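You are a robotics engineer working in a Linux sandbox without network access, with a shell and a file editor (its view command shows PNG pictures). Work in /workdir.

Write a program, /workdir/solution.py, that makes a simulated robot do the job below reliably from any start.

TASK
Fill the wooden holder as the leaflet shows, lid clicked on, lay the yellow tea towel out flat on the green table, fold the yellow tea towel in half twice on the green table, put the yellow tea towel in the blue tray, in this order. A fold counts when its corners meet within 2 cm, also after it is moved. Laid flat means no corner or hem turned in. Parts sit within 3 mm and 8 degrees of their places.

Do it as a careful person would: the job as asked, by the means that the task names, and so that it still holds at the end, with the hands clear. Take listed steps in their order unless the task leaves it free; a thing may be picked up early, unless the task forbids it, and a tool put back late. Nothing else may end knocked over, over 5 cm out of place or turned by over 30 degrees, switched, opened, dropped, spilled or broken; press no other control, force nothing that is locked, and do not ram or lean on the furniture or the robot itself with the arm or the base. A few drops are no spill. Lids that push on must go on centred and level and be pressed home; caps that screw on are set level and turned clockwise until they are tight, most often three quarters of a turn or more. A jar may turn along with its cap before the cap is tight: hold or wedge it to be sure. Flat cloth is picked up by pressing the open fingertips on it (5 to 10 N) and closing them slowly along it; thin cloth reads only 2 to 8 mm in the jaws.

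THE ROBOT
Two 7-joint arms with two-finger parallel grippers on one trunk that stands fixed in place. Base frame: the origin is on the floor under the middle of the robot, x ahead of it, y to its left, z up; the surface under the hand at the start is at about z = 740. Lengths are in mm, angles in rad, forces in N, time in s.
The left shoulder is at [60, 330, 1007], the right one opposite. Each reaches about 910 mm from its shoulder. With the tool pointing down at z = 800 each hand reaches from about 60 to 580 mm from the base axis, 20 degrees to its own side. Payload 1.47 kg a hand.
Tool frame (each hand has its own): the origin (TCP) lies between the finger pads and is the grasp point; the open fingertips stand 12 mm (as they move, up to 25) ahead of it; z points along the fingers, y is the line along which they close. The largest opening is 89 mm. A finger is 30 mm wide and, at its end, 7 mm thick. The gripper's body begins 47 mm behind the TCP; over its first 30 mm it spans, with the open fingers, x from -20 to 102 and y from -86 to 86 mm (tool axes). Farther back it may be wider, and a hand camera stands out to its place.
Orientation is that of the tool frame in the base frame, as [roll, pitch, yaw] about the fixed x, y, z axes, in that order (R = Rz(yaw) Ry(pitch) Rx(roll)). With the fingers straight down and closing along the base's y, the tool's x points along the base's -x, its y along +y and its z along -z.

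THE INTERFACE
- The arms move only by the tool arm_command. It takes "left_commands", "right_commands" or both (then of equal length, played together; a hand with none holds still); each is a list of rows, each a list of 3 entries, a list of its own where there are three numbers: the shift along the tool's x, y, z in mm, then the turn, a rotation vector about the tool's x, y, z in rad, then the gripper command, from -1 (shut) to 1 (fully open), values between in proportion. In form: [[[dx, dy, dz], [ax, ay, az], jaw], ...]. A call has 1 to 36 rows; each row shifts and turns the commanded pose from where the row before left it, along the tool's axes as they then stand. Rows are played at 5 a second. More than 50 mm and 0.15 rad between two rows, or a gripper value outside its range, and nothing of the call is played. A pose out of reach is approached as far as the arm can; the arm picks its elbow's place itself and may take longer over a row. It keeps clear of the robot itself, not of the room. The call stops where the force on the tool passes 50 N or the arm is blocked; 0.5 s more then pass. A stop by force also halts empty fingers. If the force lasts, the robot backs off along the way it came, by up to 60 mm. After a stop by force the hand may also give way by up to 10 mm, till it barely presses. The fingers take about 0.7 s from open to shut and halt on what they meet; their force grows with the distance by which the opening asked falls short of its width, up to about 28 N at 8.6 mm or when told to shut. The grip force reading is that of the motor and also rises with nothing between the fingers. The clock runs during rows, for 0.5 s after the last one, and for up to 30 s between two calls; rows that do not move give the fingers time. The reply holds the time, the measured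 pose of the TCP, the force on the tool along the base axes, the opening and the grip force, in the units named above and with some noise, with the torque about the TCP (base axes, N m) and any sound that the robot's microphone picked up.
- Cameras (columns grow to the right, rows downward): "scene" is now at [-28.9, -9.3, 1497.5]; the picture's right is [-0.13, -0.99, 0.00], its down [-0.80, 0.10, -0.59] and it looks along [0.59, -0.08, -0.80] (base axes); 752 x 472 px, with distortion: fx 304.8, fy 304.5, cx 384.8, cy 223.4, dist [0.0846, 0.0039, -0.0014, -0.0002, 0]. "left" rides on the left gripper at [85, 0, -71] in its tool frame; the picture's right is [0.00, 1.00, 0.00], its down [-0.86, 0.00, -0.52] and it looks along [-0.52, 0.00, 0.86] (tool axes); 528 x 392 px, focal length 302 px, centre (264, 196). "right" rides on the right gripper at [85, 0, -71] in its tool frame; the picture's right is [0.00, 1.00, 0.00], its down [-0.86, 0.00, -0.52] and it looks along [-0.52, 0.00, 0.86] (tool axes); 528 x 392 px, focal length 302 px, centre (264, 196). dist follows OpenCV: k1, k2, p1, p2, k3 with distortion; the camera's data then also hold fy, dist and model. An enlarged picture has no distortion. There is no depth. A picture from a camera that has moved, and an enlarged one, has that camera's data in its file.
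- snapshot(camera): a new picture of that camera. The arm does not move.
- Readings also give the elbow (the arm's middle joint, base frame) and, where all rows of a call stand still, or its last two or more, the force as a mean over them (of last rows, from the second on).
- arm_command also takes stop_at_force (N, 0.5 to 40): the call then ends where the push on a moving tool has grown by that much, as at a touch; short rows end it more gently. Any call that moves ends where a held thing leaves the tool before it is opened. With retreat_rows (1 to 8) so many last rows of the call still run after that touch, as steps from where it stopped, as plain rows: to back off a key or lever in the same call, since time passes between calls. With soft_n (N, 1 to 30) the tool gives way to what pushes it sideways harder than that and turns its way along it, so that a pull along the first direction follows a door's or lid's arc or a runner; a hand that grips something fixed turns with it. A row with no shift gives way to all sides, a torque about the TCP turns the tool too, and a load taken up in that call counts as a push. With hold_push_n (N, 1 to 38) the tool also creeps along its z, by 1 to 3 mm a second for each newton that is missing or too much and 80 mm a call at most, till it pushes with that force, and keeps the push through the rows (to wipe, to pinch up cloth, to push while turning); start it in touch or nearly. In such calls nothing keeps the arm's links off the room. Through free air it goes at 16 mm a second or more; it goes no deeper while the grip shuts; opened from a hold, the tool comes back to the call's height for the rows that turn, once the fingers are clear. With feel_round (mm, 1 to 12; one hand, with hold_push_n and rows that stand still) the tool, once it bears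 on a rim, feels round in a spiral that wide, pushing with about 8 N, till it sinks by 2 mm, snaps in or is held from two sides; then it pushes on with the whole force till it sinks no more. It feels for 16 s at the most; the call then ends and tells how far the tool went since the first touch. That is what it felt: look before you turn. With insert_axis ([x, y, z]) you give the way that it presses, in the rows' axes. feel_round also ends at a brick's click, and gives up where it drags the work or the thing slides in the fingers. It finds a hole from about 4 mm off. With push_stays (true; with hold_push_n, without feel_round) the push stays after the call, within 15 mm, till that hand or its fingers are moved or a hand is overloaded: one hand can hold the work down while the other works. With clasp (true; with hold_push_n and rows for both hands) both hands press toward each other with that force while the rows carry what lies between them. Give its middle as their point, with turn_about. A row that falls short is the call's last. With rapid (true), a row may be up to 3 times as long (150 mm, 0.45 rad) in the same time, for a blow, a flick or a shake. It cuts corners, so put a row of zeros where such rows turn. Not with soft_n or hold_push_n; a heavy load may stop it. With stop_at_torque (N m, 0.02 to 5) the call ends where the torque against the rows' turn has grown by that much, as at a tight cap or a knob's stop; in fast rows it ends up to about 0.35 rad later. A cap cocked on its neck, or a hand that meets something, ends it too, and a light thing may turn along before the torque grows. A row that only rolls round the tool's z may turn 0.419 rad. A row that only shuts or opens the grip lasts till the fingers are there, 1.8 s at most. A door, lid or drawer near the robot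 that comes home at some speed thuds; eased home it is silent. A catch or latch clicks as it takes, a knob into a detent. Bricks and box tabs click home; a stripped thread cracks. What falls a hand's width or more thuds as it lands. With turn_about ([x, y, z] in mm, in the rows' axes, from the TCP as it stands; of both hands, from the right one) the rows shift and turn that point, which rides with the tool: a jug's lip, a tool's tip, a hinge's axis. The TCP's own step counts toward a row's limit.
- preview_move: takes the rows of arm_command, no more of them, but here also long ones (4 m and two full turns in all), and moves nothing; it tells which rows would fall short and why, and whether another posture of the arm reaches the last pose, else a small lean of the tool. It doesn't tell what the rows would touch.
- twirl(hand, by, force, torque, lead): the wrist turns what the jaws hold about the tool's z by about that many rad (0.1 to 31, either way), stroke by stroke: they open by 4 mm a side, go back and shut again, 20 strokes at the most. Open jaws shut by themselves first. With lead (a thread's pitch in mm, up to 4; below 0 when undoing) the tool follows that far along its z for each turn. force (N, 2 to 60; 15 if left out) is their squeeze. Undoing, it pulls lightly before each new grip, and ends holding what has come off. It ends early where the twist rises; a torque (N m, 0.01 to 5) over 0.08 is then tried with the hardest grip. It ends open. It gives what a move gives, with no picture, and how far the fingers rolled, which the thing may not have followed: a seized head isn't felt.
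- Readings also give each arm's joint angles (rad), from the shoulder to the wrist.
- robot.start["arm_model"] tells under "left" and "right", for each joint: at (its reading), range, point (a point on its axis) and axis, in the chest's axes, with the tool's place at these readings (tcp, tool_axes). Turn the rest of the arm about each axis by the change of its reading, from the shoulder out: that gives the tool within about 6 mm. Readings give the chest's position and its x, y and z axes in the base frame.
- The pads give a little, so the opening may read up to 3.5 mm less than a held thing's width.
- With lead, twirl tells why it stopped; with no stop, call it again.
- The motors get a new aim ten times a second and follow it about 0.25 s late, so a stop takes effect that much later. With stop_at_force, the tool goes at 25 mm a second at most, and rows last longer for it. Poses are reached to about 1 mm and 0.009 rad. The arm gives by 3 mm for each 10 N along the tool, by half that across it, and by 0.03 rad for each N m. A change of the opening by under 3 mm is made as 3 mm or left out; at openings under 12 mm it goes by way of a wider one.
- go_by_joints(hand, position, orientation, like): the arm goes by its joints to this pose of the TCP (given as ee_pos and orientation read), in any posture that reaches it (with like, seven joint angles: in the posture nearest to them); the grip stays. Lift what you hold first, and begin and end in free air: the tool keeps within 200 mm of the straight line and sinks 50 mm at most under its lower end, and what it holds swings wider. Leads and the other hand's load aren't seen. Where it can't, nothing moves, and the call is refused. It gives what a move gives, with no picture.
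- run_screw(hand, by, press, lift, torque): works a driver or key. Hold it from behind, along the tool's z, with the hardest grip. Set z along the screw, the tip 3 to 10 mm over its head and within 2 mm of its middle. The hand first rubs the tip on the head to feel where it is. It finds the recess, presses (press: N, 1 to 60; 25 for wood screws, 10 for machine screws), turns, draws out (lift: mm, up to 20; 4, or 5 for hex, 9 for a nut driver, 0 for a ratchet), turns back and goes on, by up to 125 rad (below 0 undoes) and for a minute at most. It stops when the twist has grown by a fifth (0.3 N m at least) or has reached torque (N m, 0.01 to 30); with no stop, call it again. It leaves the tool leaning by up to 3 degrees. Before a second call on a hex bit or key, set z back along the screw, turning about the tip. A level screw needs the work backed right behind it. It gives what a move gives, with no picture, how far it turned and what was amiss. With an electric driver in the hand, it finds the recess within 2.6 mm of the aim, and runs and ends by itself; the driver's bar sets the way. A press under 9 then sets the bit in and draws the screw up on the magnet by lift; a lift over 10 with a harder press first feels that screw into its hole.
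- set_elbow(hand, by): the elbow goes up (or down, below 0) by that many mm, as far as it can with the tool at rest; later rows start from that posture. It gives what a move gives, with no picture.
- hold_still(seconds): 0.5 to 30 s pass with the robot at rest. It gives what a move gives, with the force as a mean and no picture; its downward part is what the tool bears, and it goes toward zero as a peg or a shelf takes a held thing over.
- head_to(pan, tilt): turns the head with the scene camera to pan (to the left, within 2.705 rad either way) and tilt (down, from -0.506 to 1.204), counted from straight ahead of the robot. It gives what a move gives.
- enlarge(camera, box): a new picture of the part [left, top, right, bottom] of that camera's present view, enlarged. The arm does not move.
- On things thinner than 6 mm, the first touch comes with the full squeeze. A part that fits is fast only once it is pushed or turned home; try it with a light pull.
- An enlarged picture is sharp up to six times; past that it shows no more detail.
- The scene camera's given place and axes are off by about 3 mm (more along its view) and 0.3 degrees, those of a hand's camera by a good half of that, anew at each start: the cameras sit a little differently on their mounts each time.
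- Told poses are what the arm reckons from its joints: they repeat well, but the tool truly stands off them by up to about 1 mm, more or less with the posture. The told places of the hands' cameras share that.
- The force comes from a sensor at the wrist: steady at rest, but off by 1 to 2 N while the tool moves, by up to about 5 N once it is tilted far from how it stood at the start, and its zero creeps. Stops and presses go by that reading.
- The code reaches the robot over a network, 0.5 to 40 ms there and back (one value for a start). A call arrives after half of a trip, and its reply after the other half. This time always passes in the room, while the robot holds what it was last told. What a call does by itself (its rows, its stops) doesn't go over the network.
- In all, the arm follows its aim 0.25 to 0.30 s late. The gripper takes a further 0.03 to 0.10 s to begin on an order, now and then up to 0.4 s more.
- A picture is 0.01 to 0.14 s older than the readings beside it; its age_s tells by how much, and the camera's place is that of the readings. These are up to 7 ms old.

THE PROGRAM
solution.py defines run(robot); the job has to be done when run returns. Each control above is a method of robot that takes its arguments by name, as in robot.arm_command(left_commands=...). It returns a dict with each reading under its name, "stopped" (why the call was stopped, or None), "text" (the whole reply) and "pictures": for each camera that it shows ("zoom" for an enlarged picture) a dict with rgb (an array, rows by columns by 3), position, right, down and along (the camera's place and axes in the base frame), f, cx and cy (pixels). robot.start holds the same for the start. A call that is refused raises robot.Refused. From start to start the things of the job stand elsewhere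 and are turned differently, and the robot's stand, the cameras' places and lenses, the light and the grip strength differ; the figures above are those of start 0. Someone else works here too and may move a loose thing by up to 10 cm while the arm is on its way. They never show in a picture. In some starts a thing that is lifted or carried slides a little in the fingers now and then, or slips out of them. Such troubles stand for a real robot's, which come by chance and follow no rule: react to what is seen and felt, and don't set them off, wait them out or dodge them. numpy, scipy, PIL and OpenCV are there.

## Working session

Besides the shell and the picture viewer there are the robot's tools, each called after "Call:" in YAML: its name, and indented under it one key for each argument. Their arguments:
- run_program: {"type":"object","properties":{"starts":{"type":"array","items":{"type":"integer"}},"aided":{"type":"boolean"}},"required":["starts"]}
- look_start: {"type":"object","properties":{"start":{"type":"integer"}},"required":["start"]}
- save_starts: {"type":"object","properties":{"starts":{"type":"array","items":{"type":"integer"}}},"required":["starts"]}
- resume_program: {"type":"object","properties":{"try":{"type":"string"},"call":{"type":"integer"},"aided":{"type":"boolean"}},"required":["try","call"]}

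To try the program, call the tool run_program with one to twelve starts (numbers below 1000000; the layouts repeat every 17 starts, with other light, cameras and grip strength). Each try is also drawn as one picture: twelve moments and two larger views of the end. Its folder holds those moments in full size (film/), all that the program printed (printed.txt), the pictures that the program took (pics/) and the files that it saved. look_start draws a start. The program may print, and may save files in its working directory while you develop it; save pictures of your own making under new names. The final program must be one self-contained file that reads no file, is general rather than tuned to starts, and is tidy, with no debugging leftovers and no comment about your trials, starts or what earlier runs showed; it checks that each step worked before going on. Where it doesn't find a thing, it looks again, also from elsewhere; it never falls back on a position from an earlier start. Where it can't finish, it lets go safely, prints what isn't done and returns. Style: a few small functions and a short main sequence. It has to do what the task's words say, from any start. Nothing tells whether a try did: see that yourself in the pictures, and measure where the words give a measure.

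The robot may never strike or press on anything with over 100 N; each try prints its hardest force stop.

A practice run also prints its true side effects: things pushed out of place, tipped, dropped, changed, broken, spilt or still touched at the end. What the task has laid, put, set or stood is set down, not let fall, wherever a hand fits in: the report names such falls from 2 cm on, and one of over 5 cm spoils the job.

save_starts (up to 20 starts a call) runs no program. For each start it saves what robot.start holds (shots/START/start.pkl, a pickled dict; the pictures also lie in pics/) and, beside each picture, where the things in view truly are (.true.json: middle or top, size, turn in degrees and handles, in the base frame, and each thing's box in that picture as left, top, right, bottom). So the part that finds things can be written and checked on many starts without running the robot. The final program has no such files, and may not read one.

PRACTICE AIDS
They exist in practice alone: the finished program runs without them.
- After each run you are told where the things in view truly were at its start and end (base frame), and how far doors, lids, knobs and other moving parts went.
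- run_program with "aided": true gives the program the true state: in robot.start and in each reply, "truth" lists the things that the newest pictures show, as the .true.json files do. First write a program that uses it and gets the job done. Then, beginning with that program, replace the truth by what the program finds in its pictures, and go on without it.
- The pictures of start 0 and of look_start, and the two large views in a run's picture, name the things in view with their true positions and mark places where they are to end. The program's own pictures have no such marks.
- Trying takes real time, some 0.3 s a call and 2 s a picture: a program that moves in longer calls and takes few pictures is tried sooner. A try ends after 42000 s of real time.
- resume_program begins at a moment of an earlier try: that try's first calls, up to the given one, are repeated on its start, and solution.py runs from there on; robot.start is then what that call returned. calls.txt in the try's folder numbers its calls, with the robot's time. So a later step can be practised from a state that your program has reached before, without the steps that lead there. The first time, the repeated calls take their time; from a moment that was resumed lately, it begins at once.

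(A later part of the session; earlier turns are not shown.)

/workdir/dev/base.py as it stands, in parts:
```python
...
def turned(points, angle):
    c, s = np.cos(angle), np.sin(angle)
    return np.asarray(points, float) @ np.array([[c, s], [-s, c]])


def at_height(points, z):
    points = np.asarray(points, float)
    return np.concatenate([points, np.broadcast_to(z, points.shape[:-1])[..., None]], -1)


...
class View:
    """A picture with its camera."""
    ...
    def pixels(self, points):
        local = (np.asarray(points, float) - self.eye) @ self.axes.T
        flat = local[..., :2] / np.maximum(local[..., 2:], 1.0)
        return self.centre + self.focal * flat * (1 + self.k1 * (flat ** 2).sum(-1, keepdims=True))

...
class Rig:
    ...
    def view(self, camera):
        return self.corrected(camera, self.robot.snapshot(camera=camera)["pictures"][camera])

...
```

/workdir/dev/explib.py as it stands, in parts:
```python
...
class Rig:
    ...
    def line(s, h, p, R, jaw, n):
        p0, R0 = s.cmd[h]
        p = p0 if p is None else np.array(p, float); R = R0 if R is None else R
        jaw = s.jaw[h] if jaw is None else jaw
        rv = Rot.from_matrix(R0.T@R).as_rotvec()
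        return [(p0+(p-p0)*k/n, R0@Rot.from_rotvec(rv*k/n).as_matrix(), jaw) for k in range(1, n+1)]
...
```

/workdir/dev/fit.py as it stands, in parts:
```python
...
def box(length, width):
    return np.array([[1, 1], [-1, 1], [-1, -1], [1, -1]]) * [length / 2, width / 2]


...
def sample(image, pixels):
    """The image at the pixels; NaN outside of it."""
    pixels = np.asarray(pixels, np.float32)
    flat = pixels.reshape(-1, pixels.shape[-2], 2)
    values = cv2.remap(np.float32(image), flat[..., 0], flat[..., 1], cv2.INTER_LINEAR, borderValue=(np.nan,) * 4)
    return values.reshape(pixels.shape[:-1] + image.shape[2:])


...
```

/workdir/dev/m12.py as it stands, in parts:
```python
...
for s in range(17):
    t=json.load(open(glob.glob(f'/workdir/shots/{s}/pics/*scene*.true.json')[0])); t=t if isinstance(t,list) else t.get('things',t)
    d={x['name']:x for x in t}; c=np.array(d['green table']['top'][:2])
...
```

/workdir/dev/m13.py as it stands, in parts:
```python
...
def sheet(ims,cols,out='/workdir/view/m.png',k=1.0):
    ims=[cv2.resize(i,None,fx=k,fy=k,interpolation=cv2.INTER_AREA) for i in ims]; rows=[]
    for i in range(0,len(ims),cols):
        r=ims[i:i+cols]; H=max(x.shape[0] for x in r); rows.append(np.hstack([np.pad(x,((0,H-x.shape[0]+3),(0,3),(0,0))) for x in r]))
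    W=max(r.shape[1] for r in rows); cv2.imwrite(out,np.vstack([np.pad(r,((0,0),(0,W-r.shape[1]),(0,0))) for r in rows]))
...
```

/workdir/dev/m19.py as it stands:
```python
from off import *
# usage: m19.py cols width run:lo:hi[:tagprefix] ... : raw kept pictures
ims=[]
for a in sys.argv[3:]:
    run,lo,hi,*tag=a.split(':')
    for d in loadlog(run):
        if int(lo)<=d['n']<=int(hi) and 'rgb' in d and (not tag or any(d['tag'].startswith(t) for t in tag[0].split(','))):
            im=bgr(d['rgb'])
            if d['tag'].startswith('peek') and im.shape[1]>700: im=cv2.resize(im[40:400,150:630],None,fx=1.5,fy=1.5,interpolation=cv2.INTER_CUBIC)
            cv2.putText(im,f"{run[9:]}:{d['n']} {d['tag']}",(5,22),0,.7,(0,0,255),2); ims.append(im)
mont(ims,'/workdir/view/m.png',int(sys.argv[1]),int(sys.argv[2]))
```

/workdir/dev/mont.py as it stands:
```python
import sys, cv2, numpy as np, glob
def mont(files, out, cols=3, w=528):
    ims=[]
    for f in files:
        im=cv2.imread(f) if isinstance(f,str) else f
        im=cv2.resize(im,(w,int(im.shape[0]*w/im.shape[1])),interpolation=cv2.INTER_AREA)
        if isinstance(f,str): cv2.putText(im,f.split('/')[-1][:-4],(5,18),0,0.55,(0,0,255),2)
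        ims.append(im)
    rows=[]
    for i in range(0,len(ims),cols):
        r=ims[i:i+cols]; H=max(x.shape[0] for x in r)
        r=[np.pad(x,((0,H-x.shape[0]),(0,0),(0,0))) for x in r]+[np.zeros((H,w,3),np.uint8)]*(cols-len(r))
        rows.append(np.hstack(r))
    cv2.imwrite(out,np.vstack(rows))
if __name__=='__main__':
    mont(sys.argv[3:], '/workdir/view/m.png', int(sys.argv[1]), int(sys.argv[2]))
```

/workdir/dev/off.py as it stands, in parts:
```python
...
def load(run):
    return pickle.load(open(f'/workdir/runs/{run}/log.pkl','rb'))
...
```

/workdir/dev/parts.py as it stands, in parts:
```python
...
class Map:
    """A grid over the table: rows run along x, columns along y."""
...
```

View /workdir/view/m.png

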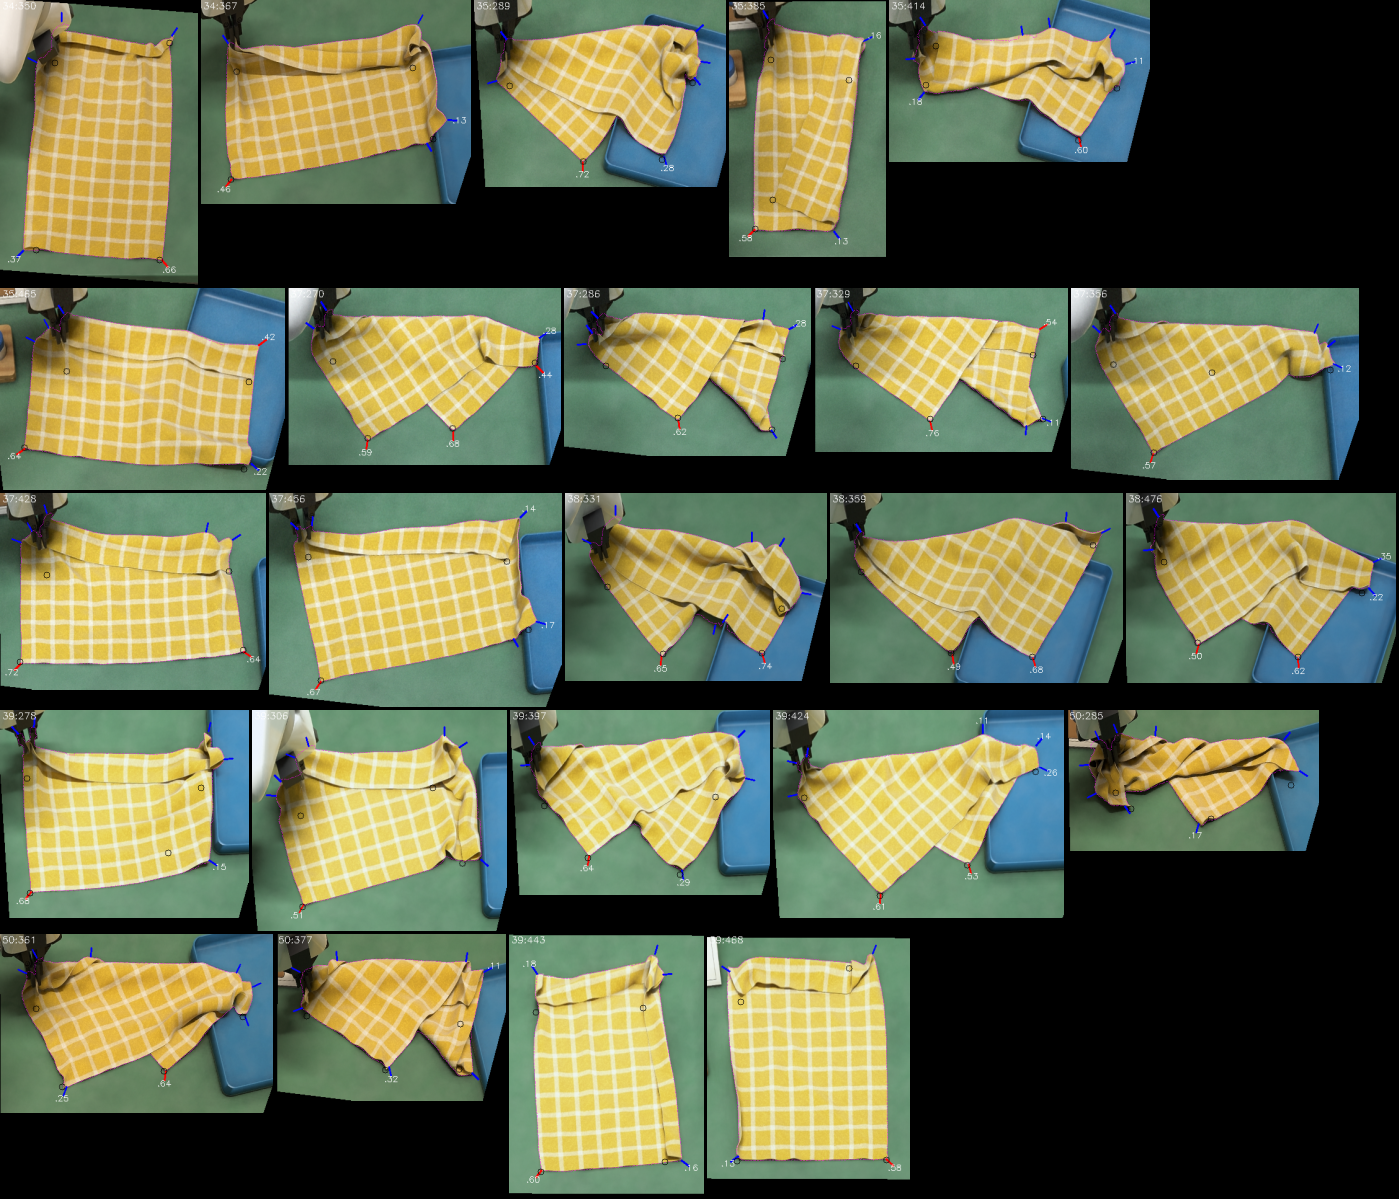

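```bash
cd /workdir; ls shots | head -30; python3 - <<'E'
import json,glob,numpy as np,cv2
f=sorted(glob.glob('shots/0/pics/*scene*.true.json'))
d=json.load(open(f[0])); 
things=d if isinstance(d,list) else d.get('things',d)
for t in things: print({k:v for k,v in t.items() if k in('name','middle','top','size','turn','turn_deg')} if isinstance(t,dict) else t)
E
grep -h PINCHED runs/02[69]_start*/notes.txt | python3 -c "
import sys,re,numpy as np,collections
st=collections.defaultdict(lambda:[0,0])
for l in sys.stdin:
    w=l.split()
    if '+' in w[3] or w[4]!='56.0': continue
    a=re.findall(r'\[([^\]]*)\]',l)
    z0=float(a[1]); p=np.array(a[-1].split(),float)
    if z0>16: continue
    st[round(np.hypot(*p[1:])*10)][w[7]!='ok']+=1
print(sorted(st.items()))"
```

```text
0
1
10
11
12
13
14
15
16
2
3
4
5
6
7
8
9
{'name': 'wooden holder', 'size': [240.0, 100.0, 58.0]}
{'name': 'large pastry ring', 'size': [58.0, 58.0, 16.0]}
{'name': 'medium pastry ring', 'size': [49.0, 49.0, 16.0]}
{'name': 'small pastry ring', 'size': [40.0, 40.0, 16.0]}
{'name': 'tiny pastry ring', 'size': [31.0, 31.0, 16.0]}
{'name': 'round cake stamp', 'size': [24.0, 24.0, 50.0]}
{'name': 'square cake stamp', 'size': [22.0, 22.0, 50.0]}
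{'name': 'triangular cake stamp', 'size': [29.0, 26.0, 50.0]}
{'name': 'oblong cake stamp', 'size': [32.0, 16.0, 50.0]}
{'name': 'dye pot', 'size': [40.0, 40.0, 30.0]}
{'name': 'dye pot lid', 'size': [40.0, 40.0, 13.0]}
{'name': 'yellow tea towel'}
{'name': 'green table', 'top': [715.0, -50.0, 740.0], 'size': [1180.0, 680.0]}
{'name': 'tray', 'top': [600.0, -458.0, 744.0], 'size': [229.0, 299.0]}
[(0, [258, 16]), (1, [16, 2]), (2, [16, 2]), (3, [13, 0]), (4, [7, 3]), (5, [6, 1]), (6, [1, 0])]
```

```bash
cd /workdir; cat > dev/m23.py <<'E'
import json,glob,numpy as np,cv2,pickle
from off import *
ims=[]
for s in range(17):
    st=pickle.load(open(f'/workdir/shots/{s}/start.pkl','rb')); v=View(st['pictures']['scene'])
    g=Map((200,-750),(1100,700),4)
    im=np.uint8(np.nan_to_num(sample(v.rgb,v.pixels(at_height(g.xy,741)))))[...,::-1].copy()
    f=sorted(glob.glob(f'/workdir/shots/{s}/pics/*scene*.true.json'))[0]; d=json.load(open(f)); T={t['name']:t for t in (d if isinstance(d,list) else d['things'])}
    def px(p): return tuple(int(x) for x in ((np.array(p[:2])-g.low)/g.cell)[::-1].round())
    for y in (-200,0,200): cv2.line(im,px((200,y)),px((230,y)),(0,0,255),1)
    out=[s]
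    for n,c in (('tray',(255,255,0)),('wooden holder',(0,0,255)),('green table',(255,255,255))):
        t=T.get(n)
        if not t: continue
        m=np.array((t.get('top') or t.get('middle'))[:2]); a=np.radians(t.get('turn',t.get('turn_deg',0)))
        P=turned(box(*t['size'][:2]),a)+m
        cv2.polylines(im,[np.array([px(p) for p in P])],True,c,1)
        out+=[n[:4],P.min(0).round(),P.max(0).round()]
    print(*out)
    im=im[::-1,::-1].copy(); cv2.putText(im,str(s),(3,14),0,.5,(0,0,255),1); ims.append(im)
from m13 import sheet
sheet(ims,4)
E
cd dev; python3 - <<'E'
import json,glob
d=json.load(open(sorted(glob.glob('/workdir/shots/0/pics/*scene*.true.json'))[0]))
print(d[0],d[-1])
E
python3 m23.py
```

```text
Traceback (most recent call last):
  File "<stdin>", line 3, in <module>
KeyError: 0
Traceback (most recent call last):
  File "/workdir/dev/m23.py", line 15, in <module>
    m=np.array((t.get('top') or t.get('middle'))[:2]); a=np.radians(t.get('turn',t.get('turn_deg',0)))
               ~~~~~~~~~~~~~~~~~~~~~~~~~~~~~~~~~^^^^
TypeError: 'NoneType' object is not subscriptable
```

View /workdir/view/m.png

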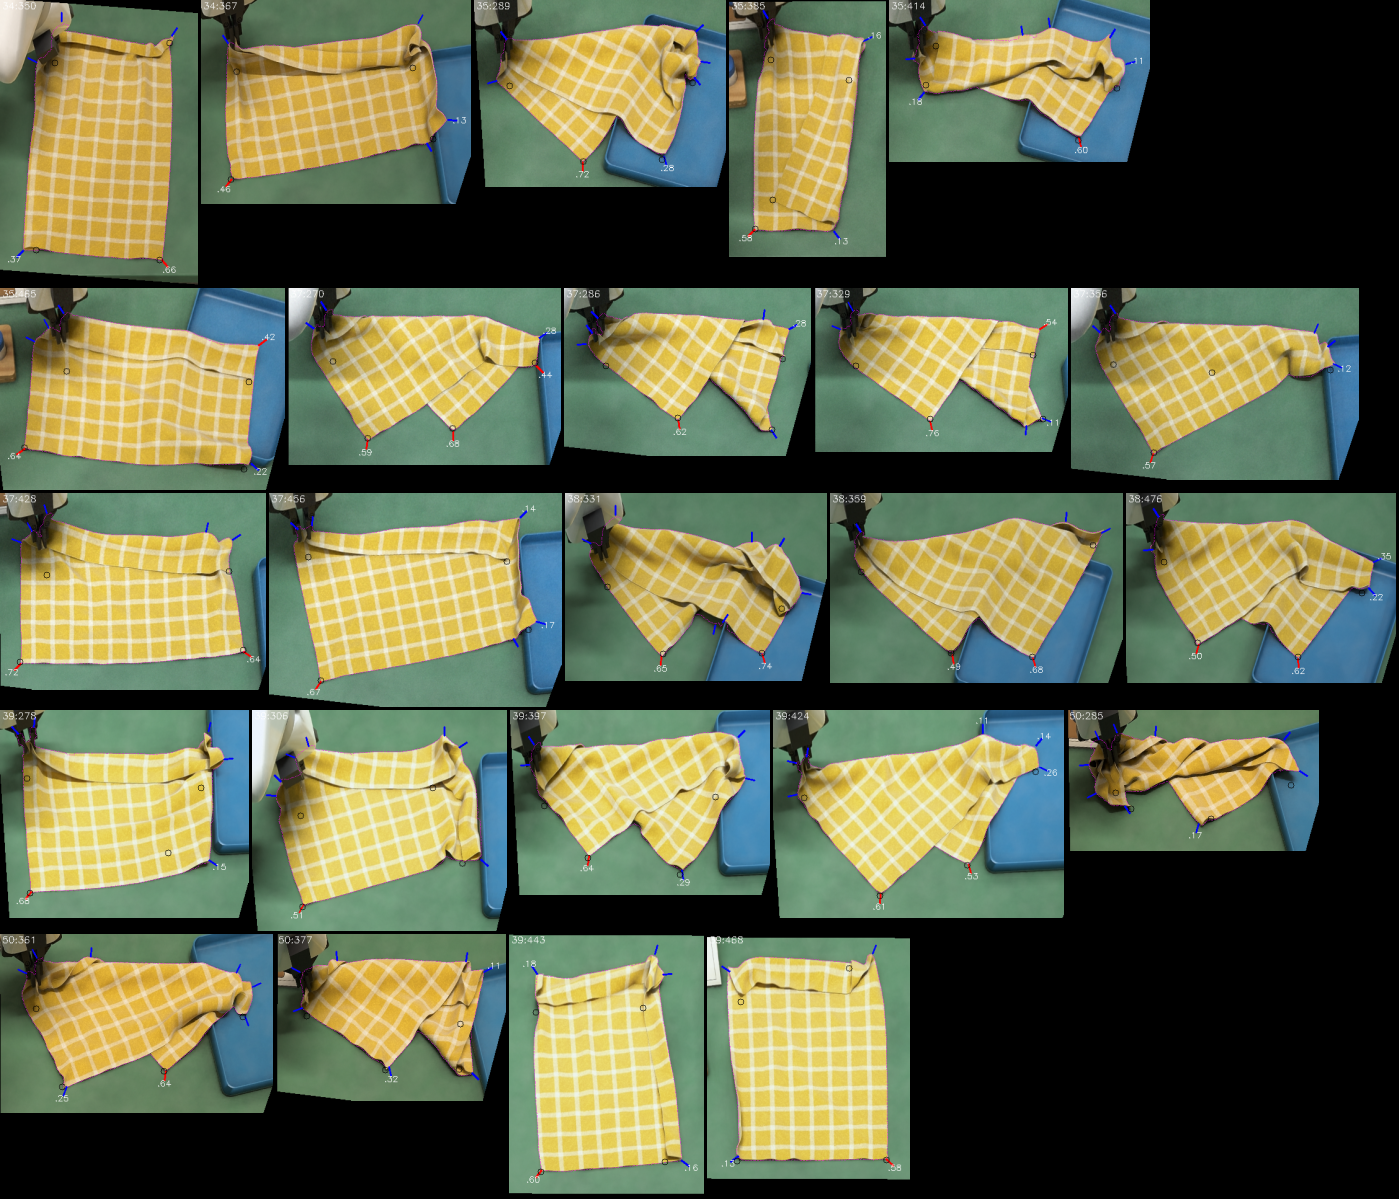

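```bash
cd /workdir/dev; python3 - <<'E'
import json,glob
d=json.load(open(sorted(glob.glob('/workdir/shots/0/pics/*scene*.true.json'))[0]))
print(d['things'][0],d['things'][-1])
E
```

```text
{'name': 'wooden holder', 'centre': [677.0, 350.0, 769.0], 'size': [240.0, 100.0, 58.0], 'yaw': 92.0, 'tilt': 0, 'foot_top_z': [740.0, 798.0], 'box': [201, 185, 286, 219]} {'name': 'tray', 'top': [600.0, -458.0, 744.0], 'size': [229.0, 299.0], 'yaw': -81.0}
```

```bash
cd /workdir/dev; sed -i "s/t.get('top') or t.get('middle')/t.get('top') or t.get('centre')/; s/t.get('turn',t.get('turn_deg',0))/t.get('yaw',0)/" m23.py; python3 m23.py
```

```text
0 tray [ 434. -594.] [ 766. -322.] wood [623. 228.] [731. 472.] gree [ 375. -640.] [1055.  540.]
1 tray [ 442. -447.] [ 792. -145.] wood [596. 138.] [716. 386.] gree [ 325. -590.] [1005.  590.]
2 tray [ 412. -528.] [ 778. -198.] wood [618. 188.] [754. 440.] gree [ 375. -590.] [1055.  590.]
3 tray [ 327. -631.] [ 649. -373.] wood [562. 261.] [670. 505.] gree [ 275. -640.] [955. 540.]
4 tray [ 442. -447.] [ 798. -137.] wood [709. 205.] [821. 449.] gree [ 425. -590.] [1105.  590.]
5 tray [ 589. -548.] [ 899. -304.] wood [638. 146.] [774. 398.] gree [ 425. -590.] [1105.  590.]
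6 tray [ 416. -517.] [ 784. -183.] wood [519. 124.] [663. 378.] gree [ 275. -640.] [955. 540.]
7 tray [ 368. -498.] [ 700. -226.] wood [599. 166.] [711. 410.] gree [ 325. -590.] [1005.  590.]
8 tray [ 332. -438.] [ 660. -170.] wood [515. 250.] [615. 490.] gree [ 275. -590.] [955. 590.]
9 tray [ 454. -583.] [ 756. -349.] wood [709. 163.] [813. 405.] gree [ 425. -640.] [1105.  540.]
10 tray [ 509. -661.] [ 827. -407.] wood [715. 183.] [819. 425.] gree [ 425. -690.] [1105.  490.]
11 tray [ 523. -646.] [ 881. -332.] wood [646. 190.] [794. 446.] gree [ 425. -690.] [1105.  490.]
12 tray [ 454. -516.] [ 806. -210.] wood [568. 285.] [676. 529.] gree [ 325. -640.] [1005.  540.]
13 tray [ 395. -555.] [ 697. -321.] wood [521.  50.] [629. 294.] gree [ 275. -690.] [955. 490.]
14 tray [ 405. -542.] [ 707. -308.] wood [634. 266.] [734. 506.] gree [ 375. -640.] [1055.  540.]
15 tray [ 471. -670.] [ 781. -426.] wood [661. 177.] [765. 419.] gree [ 425. -690.] [1105.  490.]
16 tray [ 517. -545.] [ 867. -243.] wood [643. 231.] [771. 481.] gree [ 375. -640.] [1055.  540.]
```

View /workdir/view/m.png

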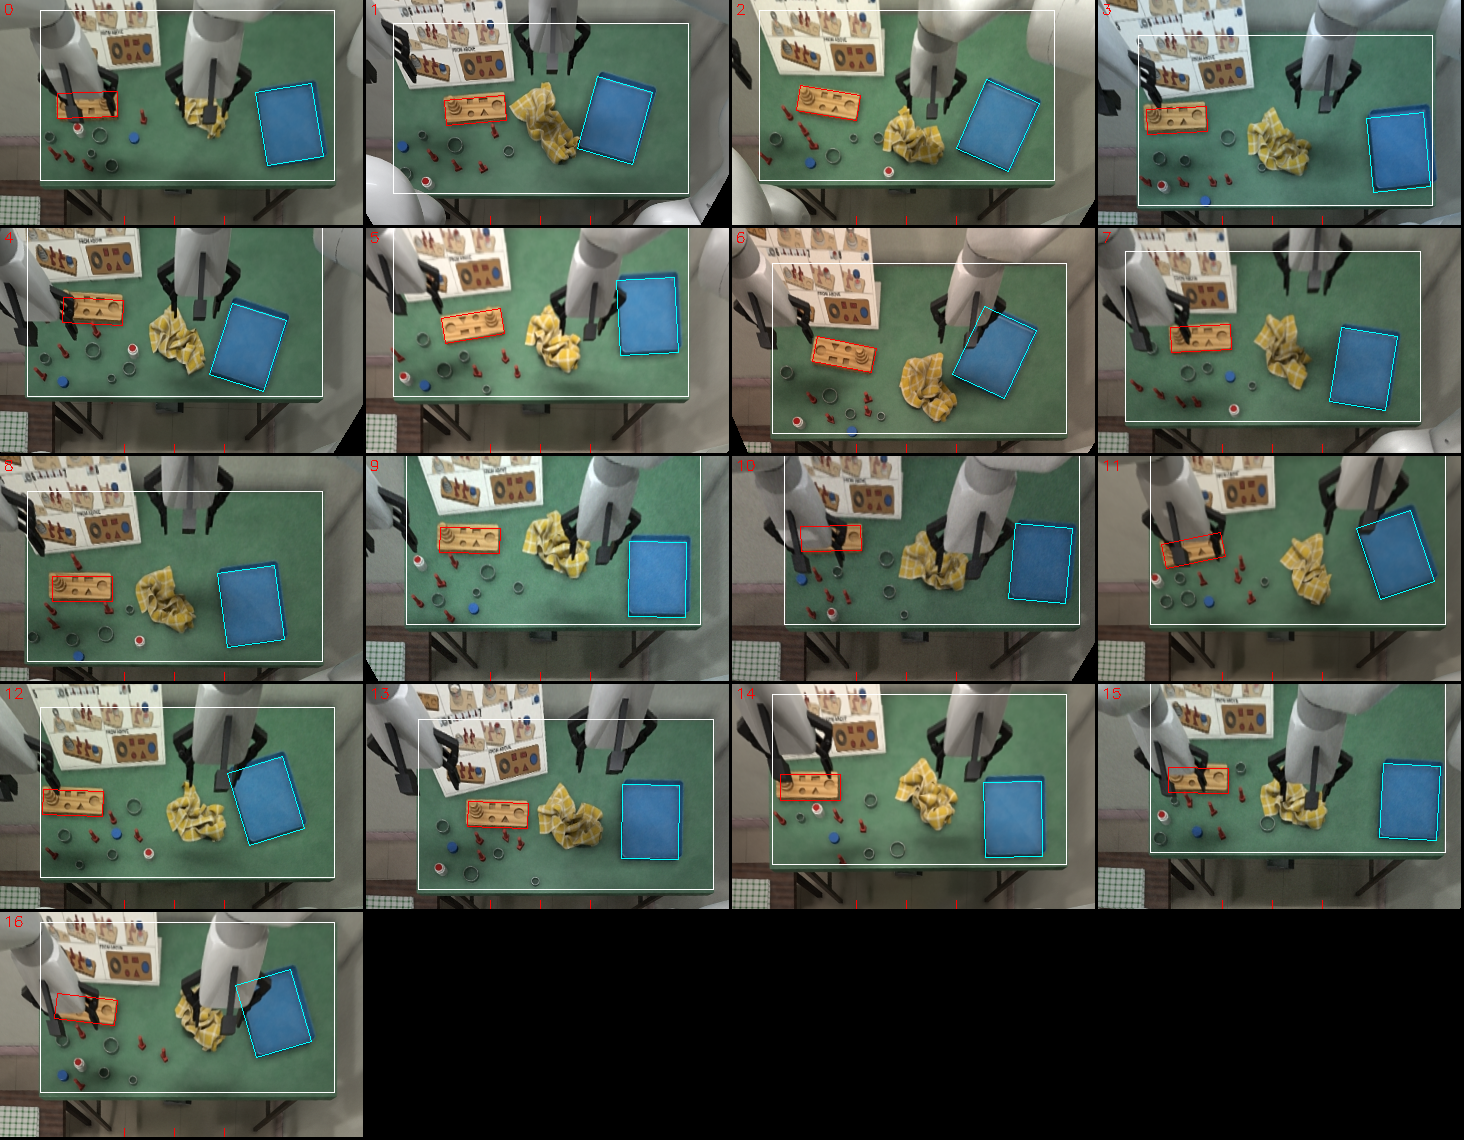

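```bash
cd /workdir; awk -F'[][ ]' '$2>=445' runs/029_start36/notes.txt | cut -c1-330; echo; awk -F'[][ ]' '$2>=472' runs/029_start46/notes.txt | cut -c1-330; cd dev; python3 m19.py 4 480 029_start36:445:530:observe,fold,side,close 029_start46:472:530:observe,fold,close
```

```text
[446 824s] OBSERVE area 142 [312. 447. 301. 442.] [0.79, 0.67, 0.48, 0.15] [[414, -192, 741], [420, 123, 741], [857, 115, 746], [860, -186, 741]] open 0.98 top 755.0 sides [315. 437. 301. 446.] diag [539. 538.]
[446 824s] STAGE 0
[448 829s]    band 445.62 2.24
[448 829s] side left [641.08 116.54] [4.  5.1] 1.56 [[414, -192, 741], [420, 123, 741], [857, 115, 746], [860, -186, 741]] open 0.98 top 755.0 sides [315. 437. 301. 446.] diag [539. 538.]
[451 836s]    band 447.1 -2.03
[451 836s] side right [ 637.93 -189.95] [ 3.37 -3.93] -1.58 [[414, -192, 741], [420, 123, 741], [857, 115, 746], [860, -186, 741]] open 0.98 top 755.0 sides [315. 437. 301. 446.] diag [539. 538.]
[458 855s] PINCHED left+right 36 0 8 ok [2.5, 2.3] 9.2 [2.7, 2.7] [2.7, 2.7] [-1.58  0.    0.  ] [1.56 0.   0.  ]
[458 855s] place [523.97 -35.  ] 0.2 12.77
[460 860s]   draped 263.91 [[647, -195, 780], [648, 120, 780], [655, 120, 781], [647, -187, 781]] open 0.06 top 1008.0 sides [315.   7. 307.   8.] diag [315. 307.]
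[463 870s]   folded 263.91 2.7 2.7 [[441, -214, 745], [378, 95, 744], [378, 101, 741], [438, -205, 744]] open 0.48 top 772.0 sides [315.   7. 312.  10.] diag [321. 306.]
[463 870s]    release at [array([583.2 , 113.35,  16.3 ]), array([ 635.44, -146.09,   16.  ])]
[471 878s] FOLD1 area 74 [321. 222. 314. 230.] [0.89, 0.79, 0.75, 0.69] [[441, -214, 745], [378, 95, 744], [378, 101, 741], [438, -205, 744]] open 0.51 top 756.0 sides [315.   7. 312.  10.] diag [321. 306.]
[471 878s] STAGE 1
[473 882s]    band 326.29 -1.26
[473 882s] side right [410.73 -58.71] [-9.41 -0.61] -2.94 [[441, -214, 745], [378, 95, 744], [378, 101, 741], [438, -205, 744]] open 0.51 top 756.0 sides [315.   7. 312.  10.] diag [321. 306.]
[476 889s]    band 322.99 2.09
[476 889s] side left [632.2  -14.09] [-2.08  1.71] 0.2 [[441, -214, 745], [378, 95, 744], [378, 101, 741], [438, -205, 744]] open 0.51 top 756.0 sides [315.   7. 312.  10.] diag [321. 306.]
[485 909s] PINCHED right+left 78 14 8 ok [2.4, 3.0] 10.4 [9.8, 5.5] [9.8, 5.1] [0.2  0.25 0.05] [0.2 0.  0. ]
[485 909s] place [479.72 -40.  ] 0.0 25.0
[487 913s]   draped 175.1 [[419, -72, 798], [415, -53, 797], [418, -53, 780], [422, -70, 796]] open 0.06 top 953.0 sides [19. 17. 24.  4.] diag [26. 18.]
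[490 922s]   folded 175.1 5.1 3.9 [[415, -154, 741], [410, -150, 750], [395, -144, 747], [403, -145, 741]] open 0.24 top 782.0 sides [11. 16. 10. 15.] diag [23. 12.]
[490 922s]    release at [array([532.74,  47.2 ,  15.41]), array([ 532.15, -127.64,   16.6 ])]
[498 933s] FOLD2 area 40 [219. 174. 221. 159.] [0.87, 0.73, 0.3, 0.15] [[414, -154, 741], [411, -150, 750], [396, -144, 747], [403, -145, 741]] open 0.27 top 759.0 sides [10. 16.  9. 14.] diag [21. 13.]
[498 933s] STAGE 2
[499 933s] tray [ 590.04 -363.78] -0.42 {'name': 'tray', 'top': [595.0, -363.0, 744.0], 'size': [229.0, 299.0], 'yaw': -114.0}
[501 938s]    band 212.36 -10.18
[501 938s] side right [571.99 -44.49] [ -3.1  -10.05] -0.04 [[414, -154, 741], [411, -150, 750], [396, -144, 747], [403, -145, 741]] open 0.27 top 759.0 sides [10. 16.  9. 14.] diag [21. 13.]
[505 947s] PINCHED right 78 0 8 ok [2.4] 2.8 [7.4] [3.5] [ 1.53 -0.04  0.  ]
[505 947s]    release at [array([508.06, -52.21,  15.02])]
[511 953s] FOLD2 area 39 [218. 173. 215. 156.] [0.72, 0.5, 0.14, 0.1] [[392, -149, 741], [397, -141, 748], [374, -139, 748], [381, -140, 741]] open 0.26 top 772.0 sides [12. 23. 10. 14.] diag [22. 17.]
[511 953s] STAGE 2
[512 953s] tray [ 590.16 -363.83] -0.42 {'name': 'tray', 'top': [595.0, -363.0, 744.0], 'size': [229.0, 299.0], 'yaw': -114.0}
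[514 957s]    band 212.7 -10.22
[514 957s] side right [551.51 -46.67] [-16.19  -8.74] -0.09 [[392, -149, 741], [397, -141, 748], [374, -139, 748], [381, -140, 741]] open 0.26 top 772.0 sides [12. 23. 10. 14.] diag [22. 17.]
[518 967s] PINCHED right 78 0 8 ok [2.4] 2.8 [6.6] [4.3] [ 1.48 -0.04  0.  ]
[518 967s]    release at [array([474.75, -50.  ,  14.82])]
[524 973s] FOLD2 area 37 [219. 168. 196. 156.] [0.52, 0.49, 0.13, 0.1] [[374, -141, 741], [382, -133, 748], [357, -130, 748], [364, -131, 740]] open 0.25 top 786.0 sides [13. 25. 11. 14.] diag [21. 20.]
[526 973s] OBSERVE area 37 [218. 168. 196. 155.] [0.49, 0.49, 0.12, 0.1] [[374, -141, 741], [382, -133, 748], [357, -130, 748], [364, -131, 740]] open 0.25 top 786.0 sides [13. 25. 11. 14.] diag [21. 20.]
[526 973s] TROUBLE the towel does not lie flat
[526 973s] real 3738.59

[473 836s] OBSERVE area 143 [308. 448. 296. 433.] [0.51, 0.42, 0.28, 0.21] [[334, -110, 741], [354, 197, 745], [785, 168, 745], [784, -131, 741]] open 0.98 top 757.0 sides [308. 432. 299. 450.] diag [530. 541.]
[473 836s] STAGE 0
[475 841s]    band 442.61 3.62
[475 841s] side left [570.79 180.6 ] [4.44 8.34] 1.53 [[334, -110, 741], [354, 197, 745], [785, 168, 745], [784, -131, 741]] open 0.98 top 757.0 sides [308. 432. 299. 450.] diag [530. 541.]
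[478 847s]    band 461.55 2.37
[478 847s] side right [ 557.48 -120.93] [  0.12 -10.77] -1.61 [[334, -110, 741], [354, 197, 745], [785, 168, 745], [784, -131, 741]] open 0.98 top 757.0 sides [308. 432. 299. 450.] diag [530. 541.]
[485 870s] PINCHED left+right 36 0 8 ok [3.1, 2.5] 12.7 [2.7, 2.4] [2.7, 2.4] [-1.61  0.    0.  ] [1.53 0.   0.  ]
[485 870s] place [483.73  40.  ] -0.2 26.62
[487 874s]   draped 269.25 [[547, -121, 782], [576, 182, 784], [582, 181, 782], [556, -118, 782]] open 0.06 top 1007.0 sides [304.   6. 300.   9.] diag [304. 301.]
[490 884s]   folded 269.25 2.7 2.4 [[339, -87, 751], [403, 218, 750], [399, 217, 741], [340, -86, 749]] open 0.48 top 770.0 sides [312.  10. 309.   2.] diag [310. 310.]
[490 884s]    release at [array([595.84, 155.41,  15.7 ]), array([ 541.54, -108.91,   15.5 ])]
[498 893s] FOLD1 area 74 [309. 224. 316. 223.] [0.81, 0.76, 0.54, 0.39] [[338, -86, 751], [403, 218, 750], [399, 217, 741], [340, -86, 749]] open 0.51 top 755.0 sides [311.  10. 309.   3.] diag [309. 310.]
[498 893s] STAGE 1
[500 897s]    band 321.29 -2.99
[500 897s] side left [372.34  64.76] [-7.23  4.52] 2.94 [[338, -86, 751], [403, 218, 750], [399, 217, 741], [340, -86, 749]] open 0.51 top 755.0 sides [311.  10. 309.   3.] diag [309. 310.]
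[503 903s]    band 322.38 -1.25
[503 903s] side right [591.48  20.46] [-2.43 -0.78] -0.2 [[338, -86, 751], [403, 218, 750], [399, 217, 741], [340, -86, 749]] open 0.51 top 755.0 sides [311.  10. 309.   3.] diag [309. 310.]
[512 920s] PINCHED left+right 78 14 8 ok [3.6, 2.9] 7.4 [3.6, 5.1] [3.6, 5.1] [-0.2   0.25 -0.05] [-0.2  0.   0. ]
[512 920s] place [429.48 -40.  ] 0.0 25.0
[514 924s]   draped 171.08 [[372, 55, 801], [410, 99, 807], [392, 77, 798], [398, 62, 766]] open 0.08 top 955.0 sides [58. 30. 36. 44.] diag [30. 57.]
[517 932s]   folded 171.08 3.6 4.8 [[362, 74, 744], [368, 72, 741], [364, 77, 745], [328, 44, 751]] open 0.26 top 782.0 sides [ 7.  8. 49. 46.] diag [ 4. 50.]
[517 932s]    release at [array([482.26,  44.59,  16.61]), array([ 482.14, -125.12,   14.91])]
[525 944s] FOLD2 area 41 [206. 153. 225. 191.] [0.72, 0.63, 0.55, 0.11, 0.07] [[362, 73, 745], [368, 72, 741], [364, 77, 746], [329, 44, 751]] open 0.28 top 765.0 sides [ 7.  8. 48. 44.] diag [ 5. 49.]
[527 944s] OBSERVE area 41 [205. 154. 224. 191.] [0.71, 0.63, 0.55, 0.12, 0.06] [[362, 73, 745], [368, 72, 741], [364, 77, 746], [329, 44, 751]] open 0.28 top 765.0 sides [ 7.  8. 48. 44.] diag [ 5. 49.]
[527 944s] TROUBLE the towel does not lie flat
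[527 944s] real 3777.59
```

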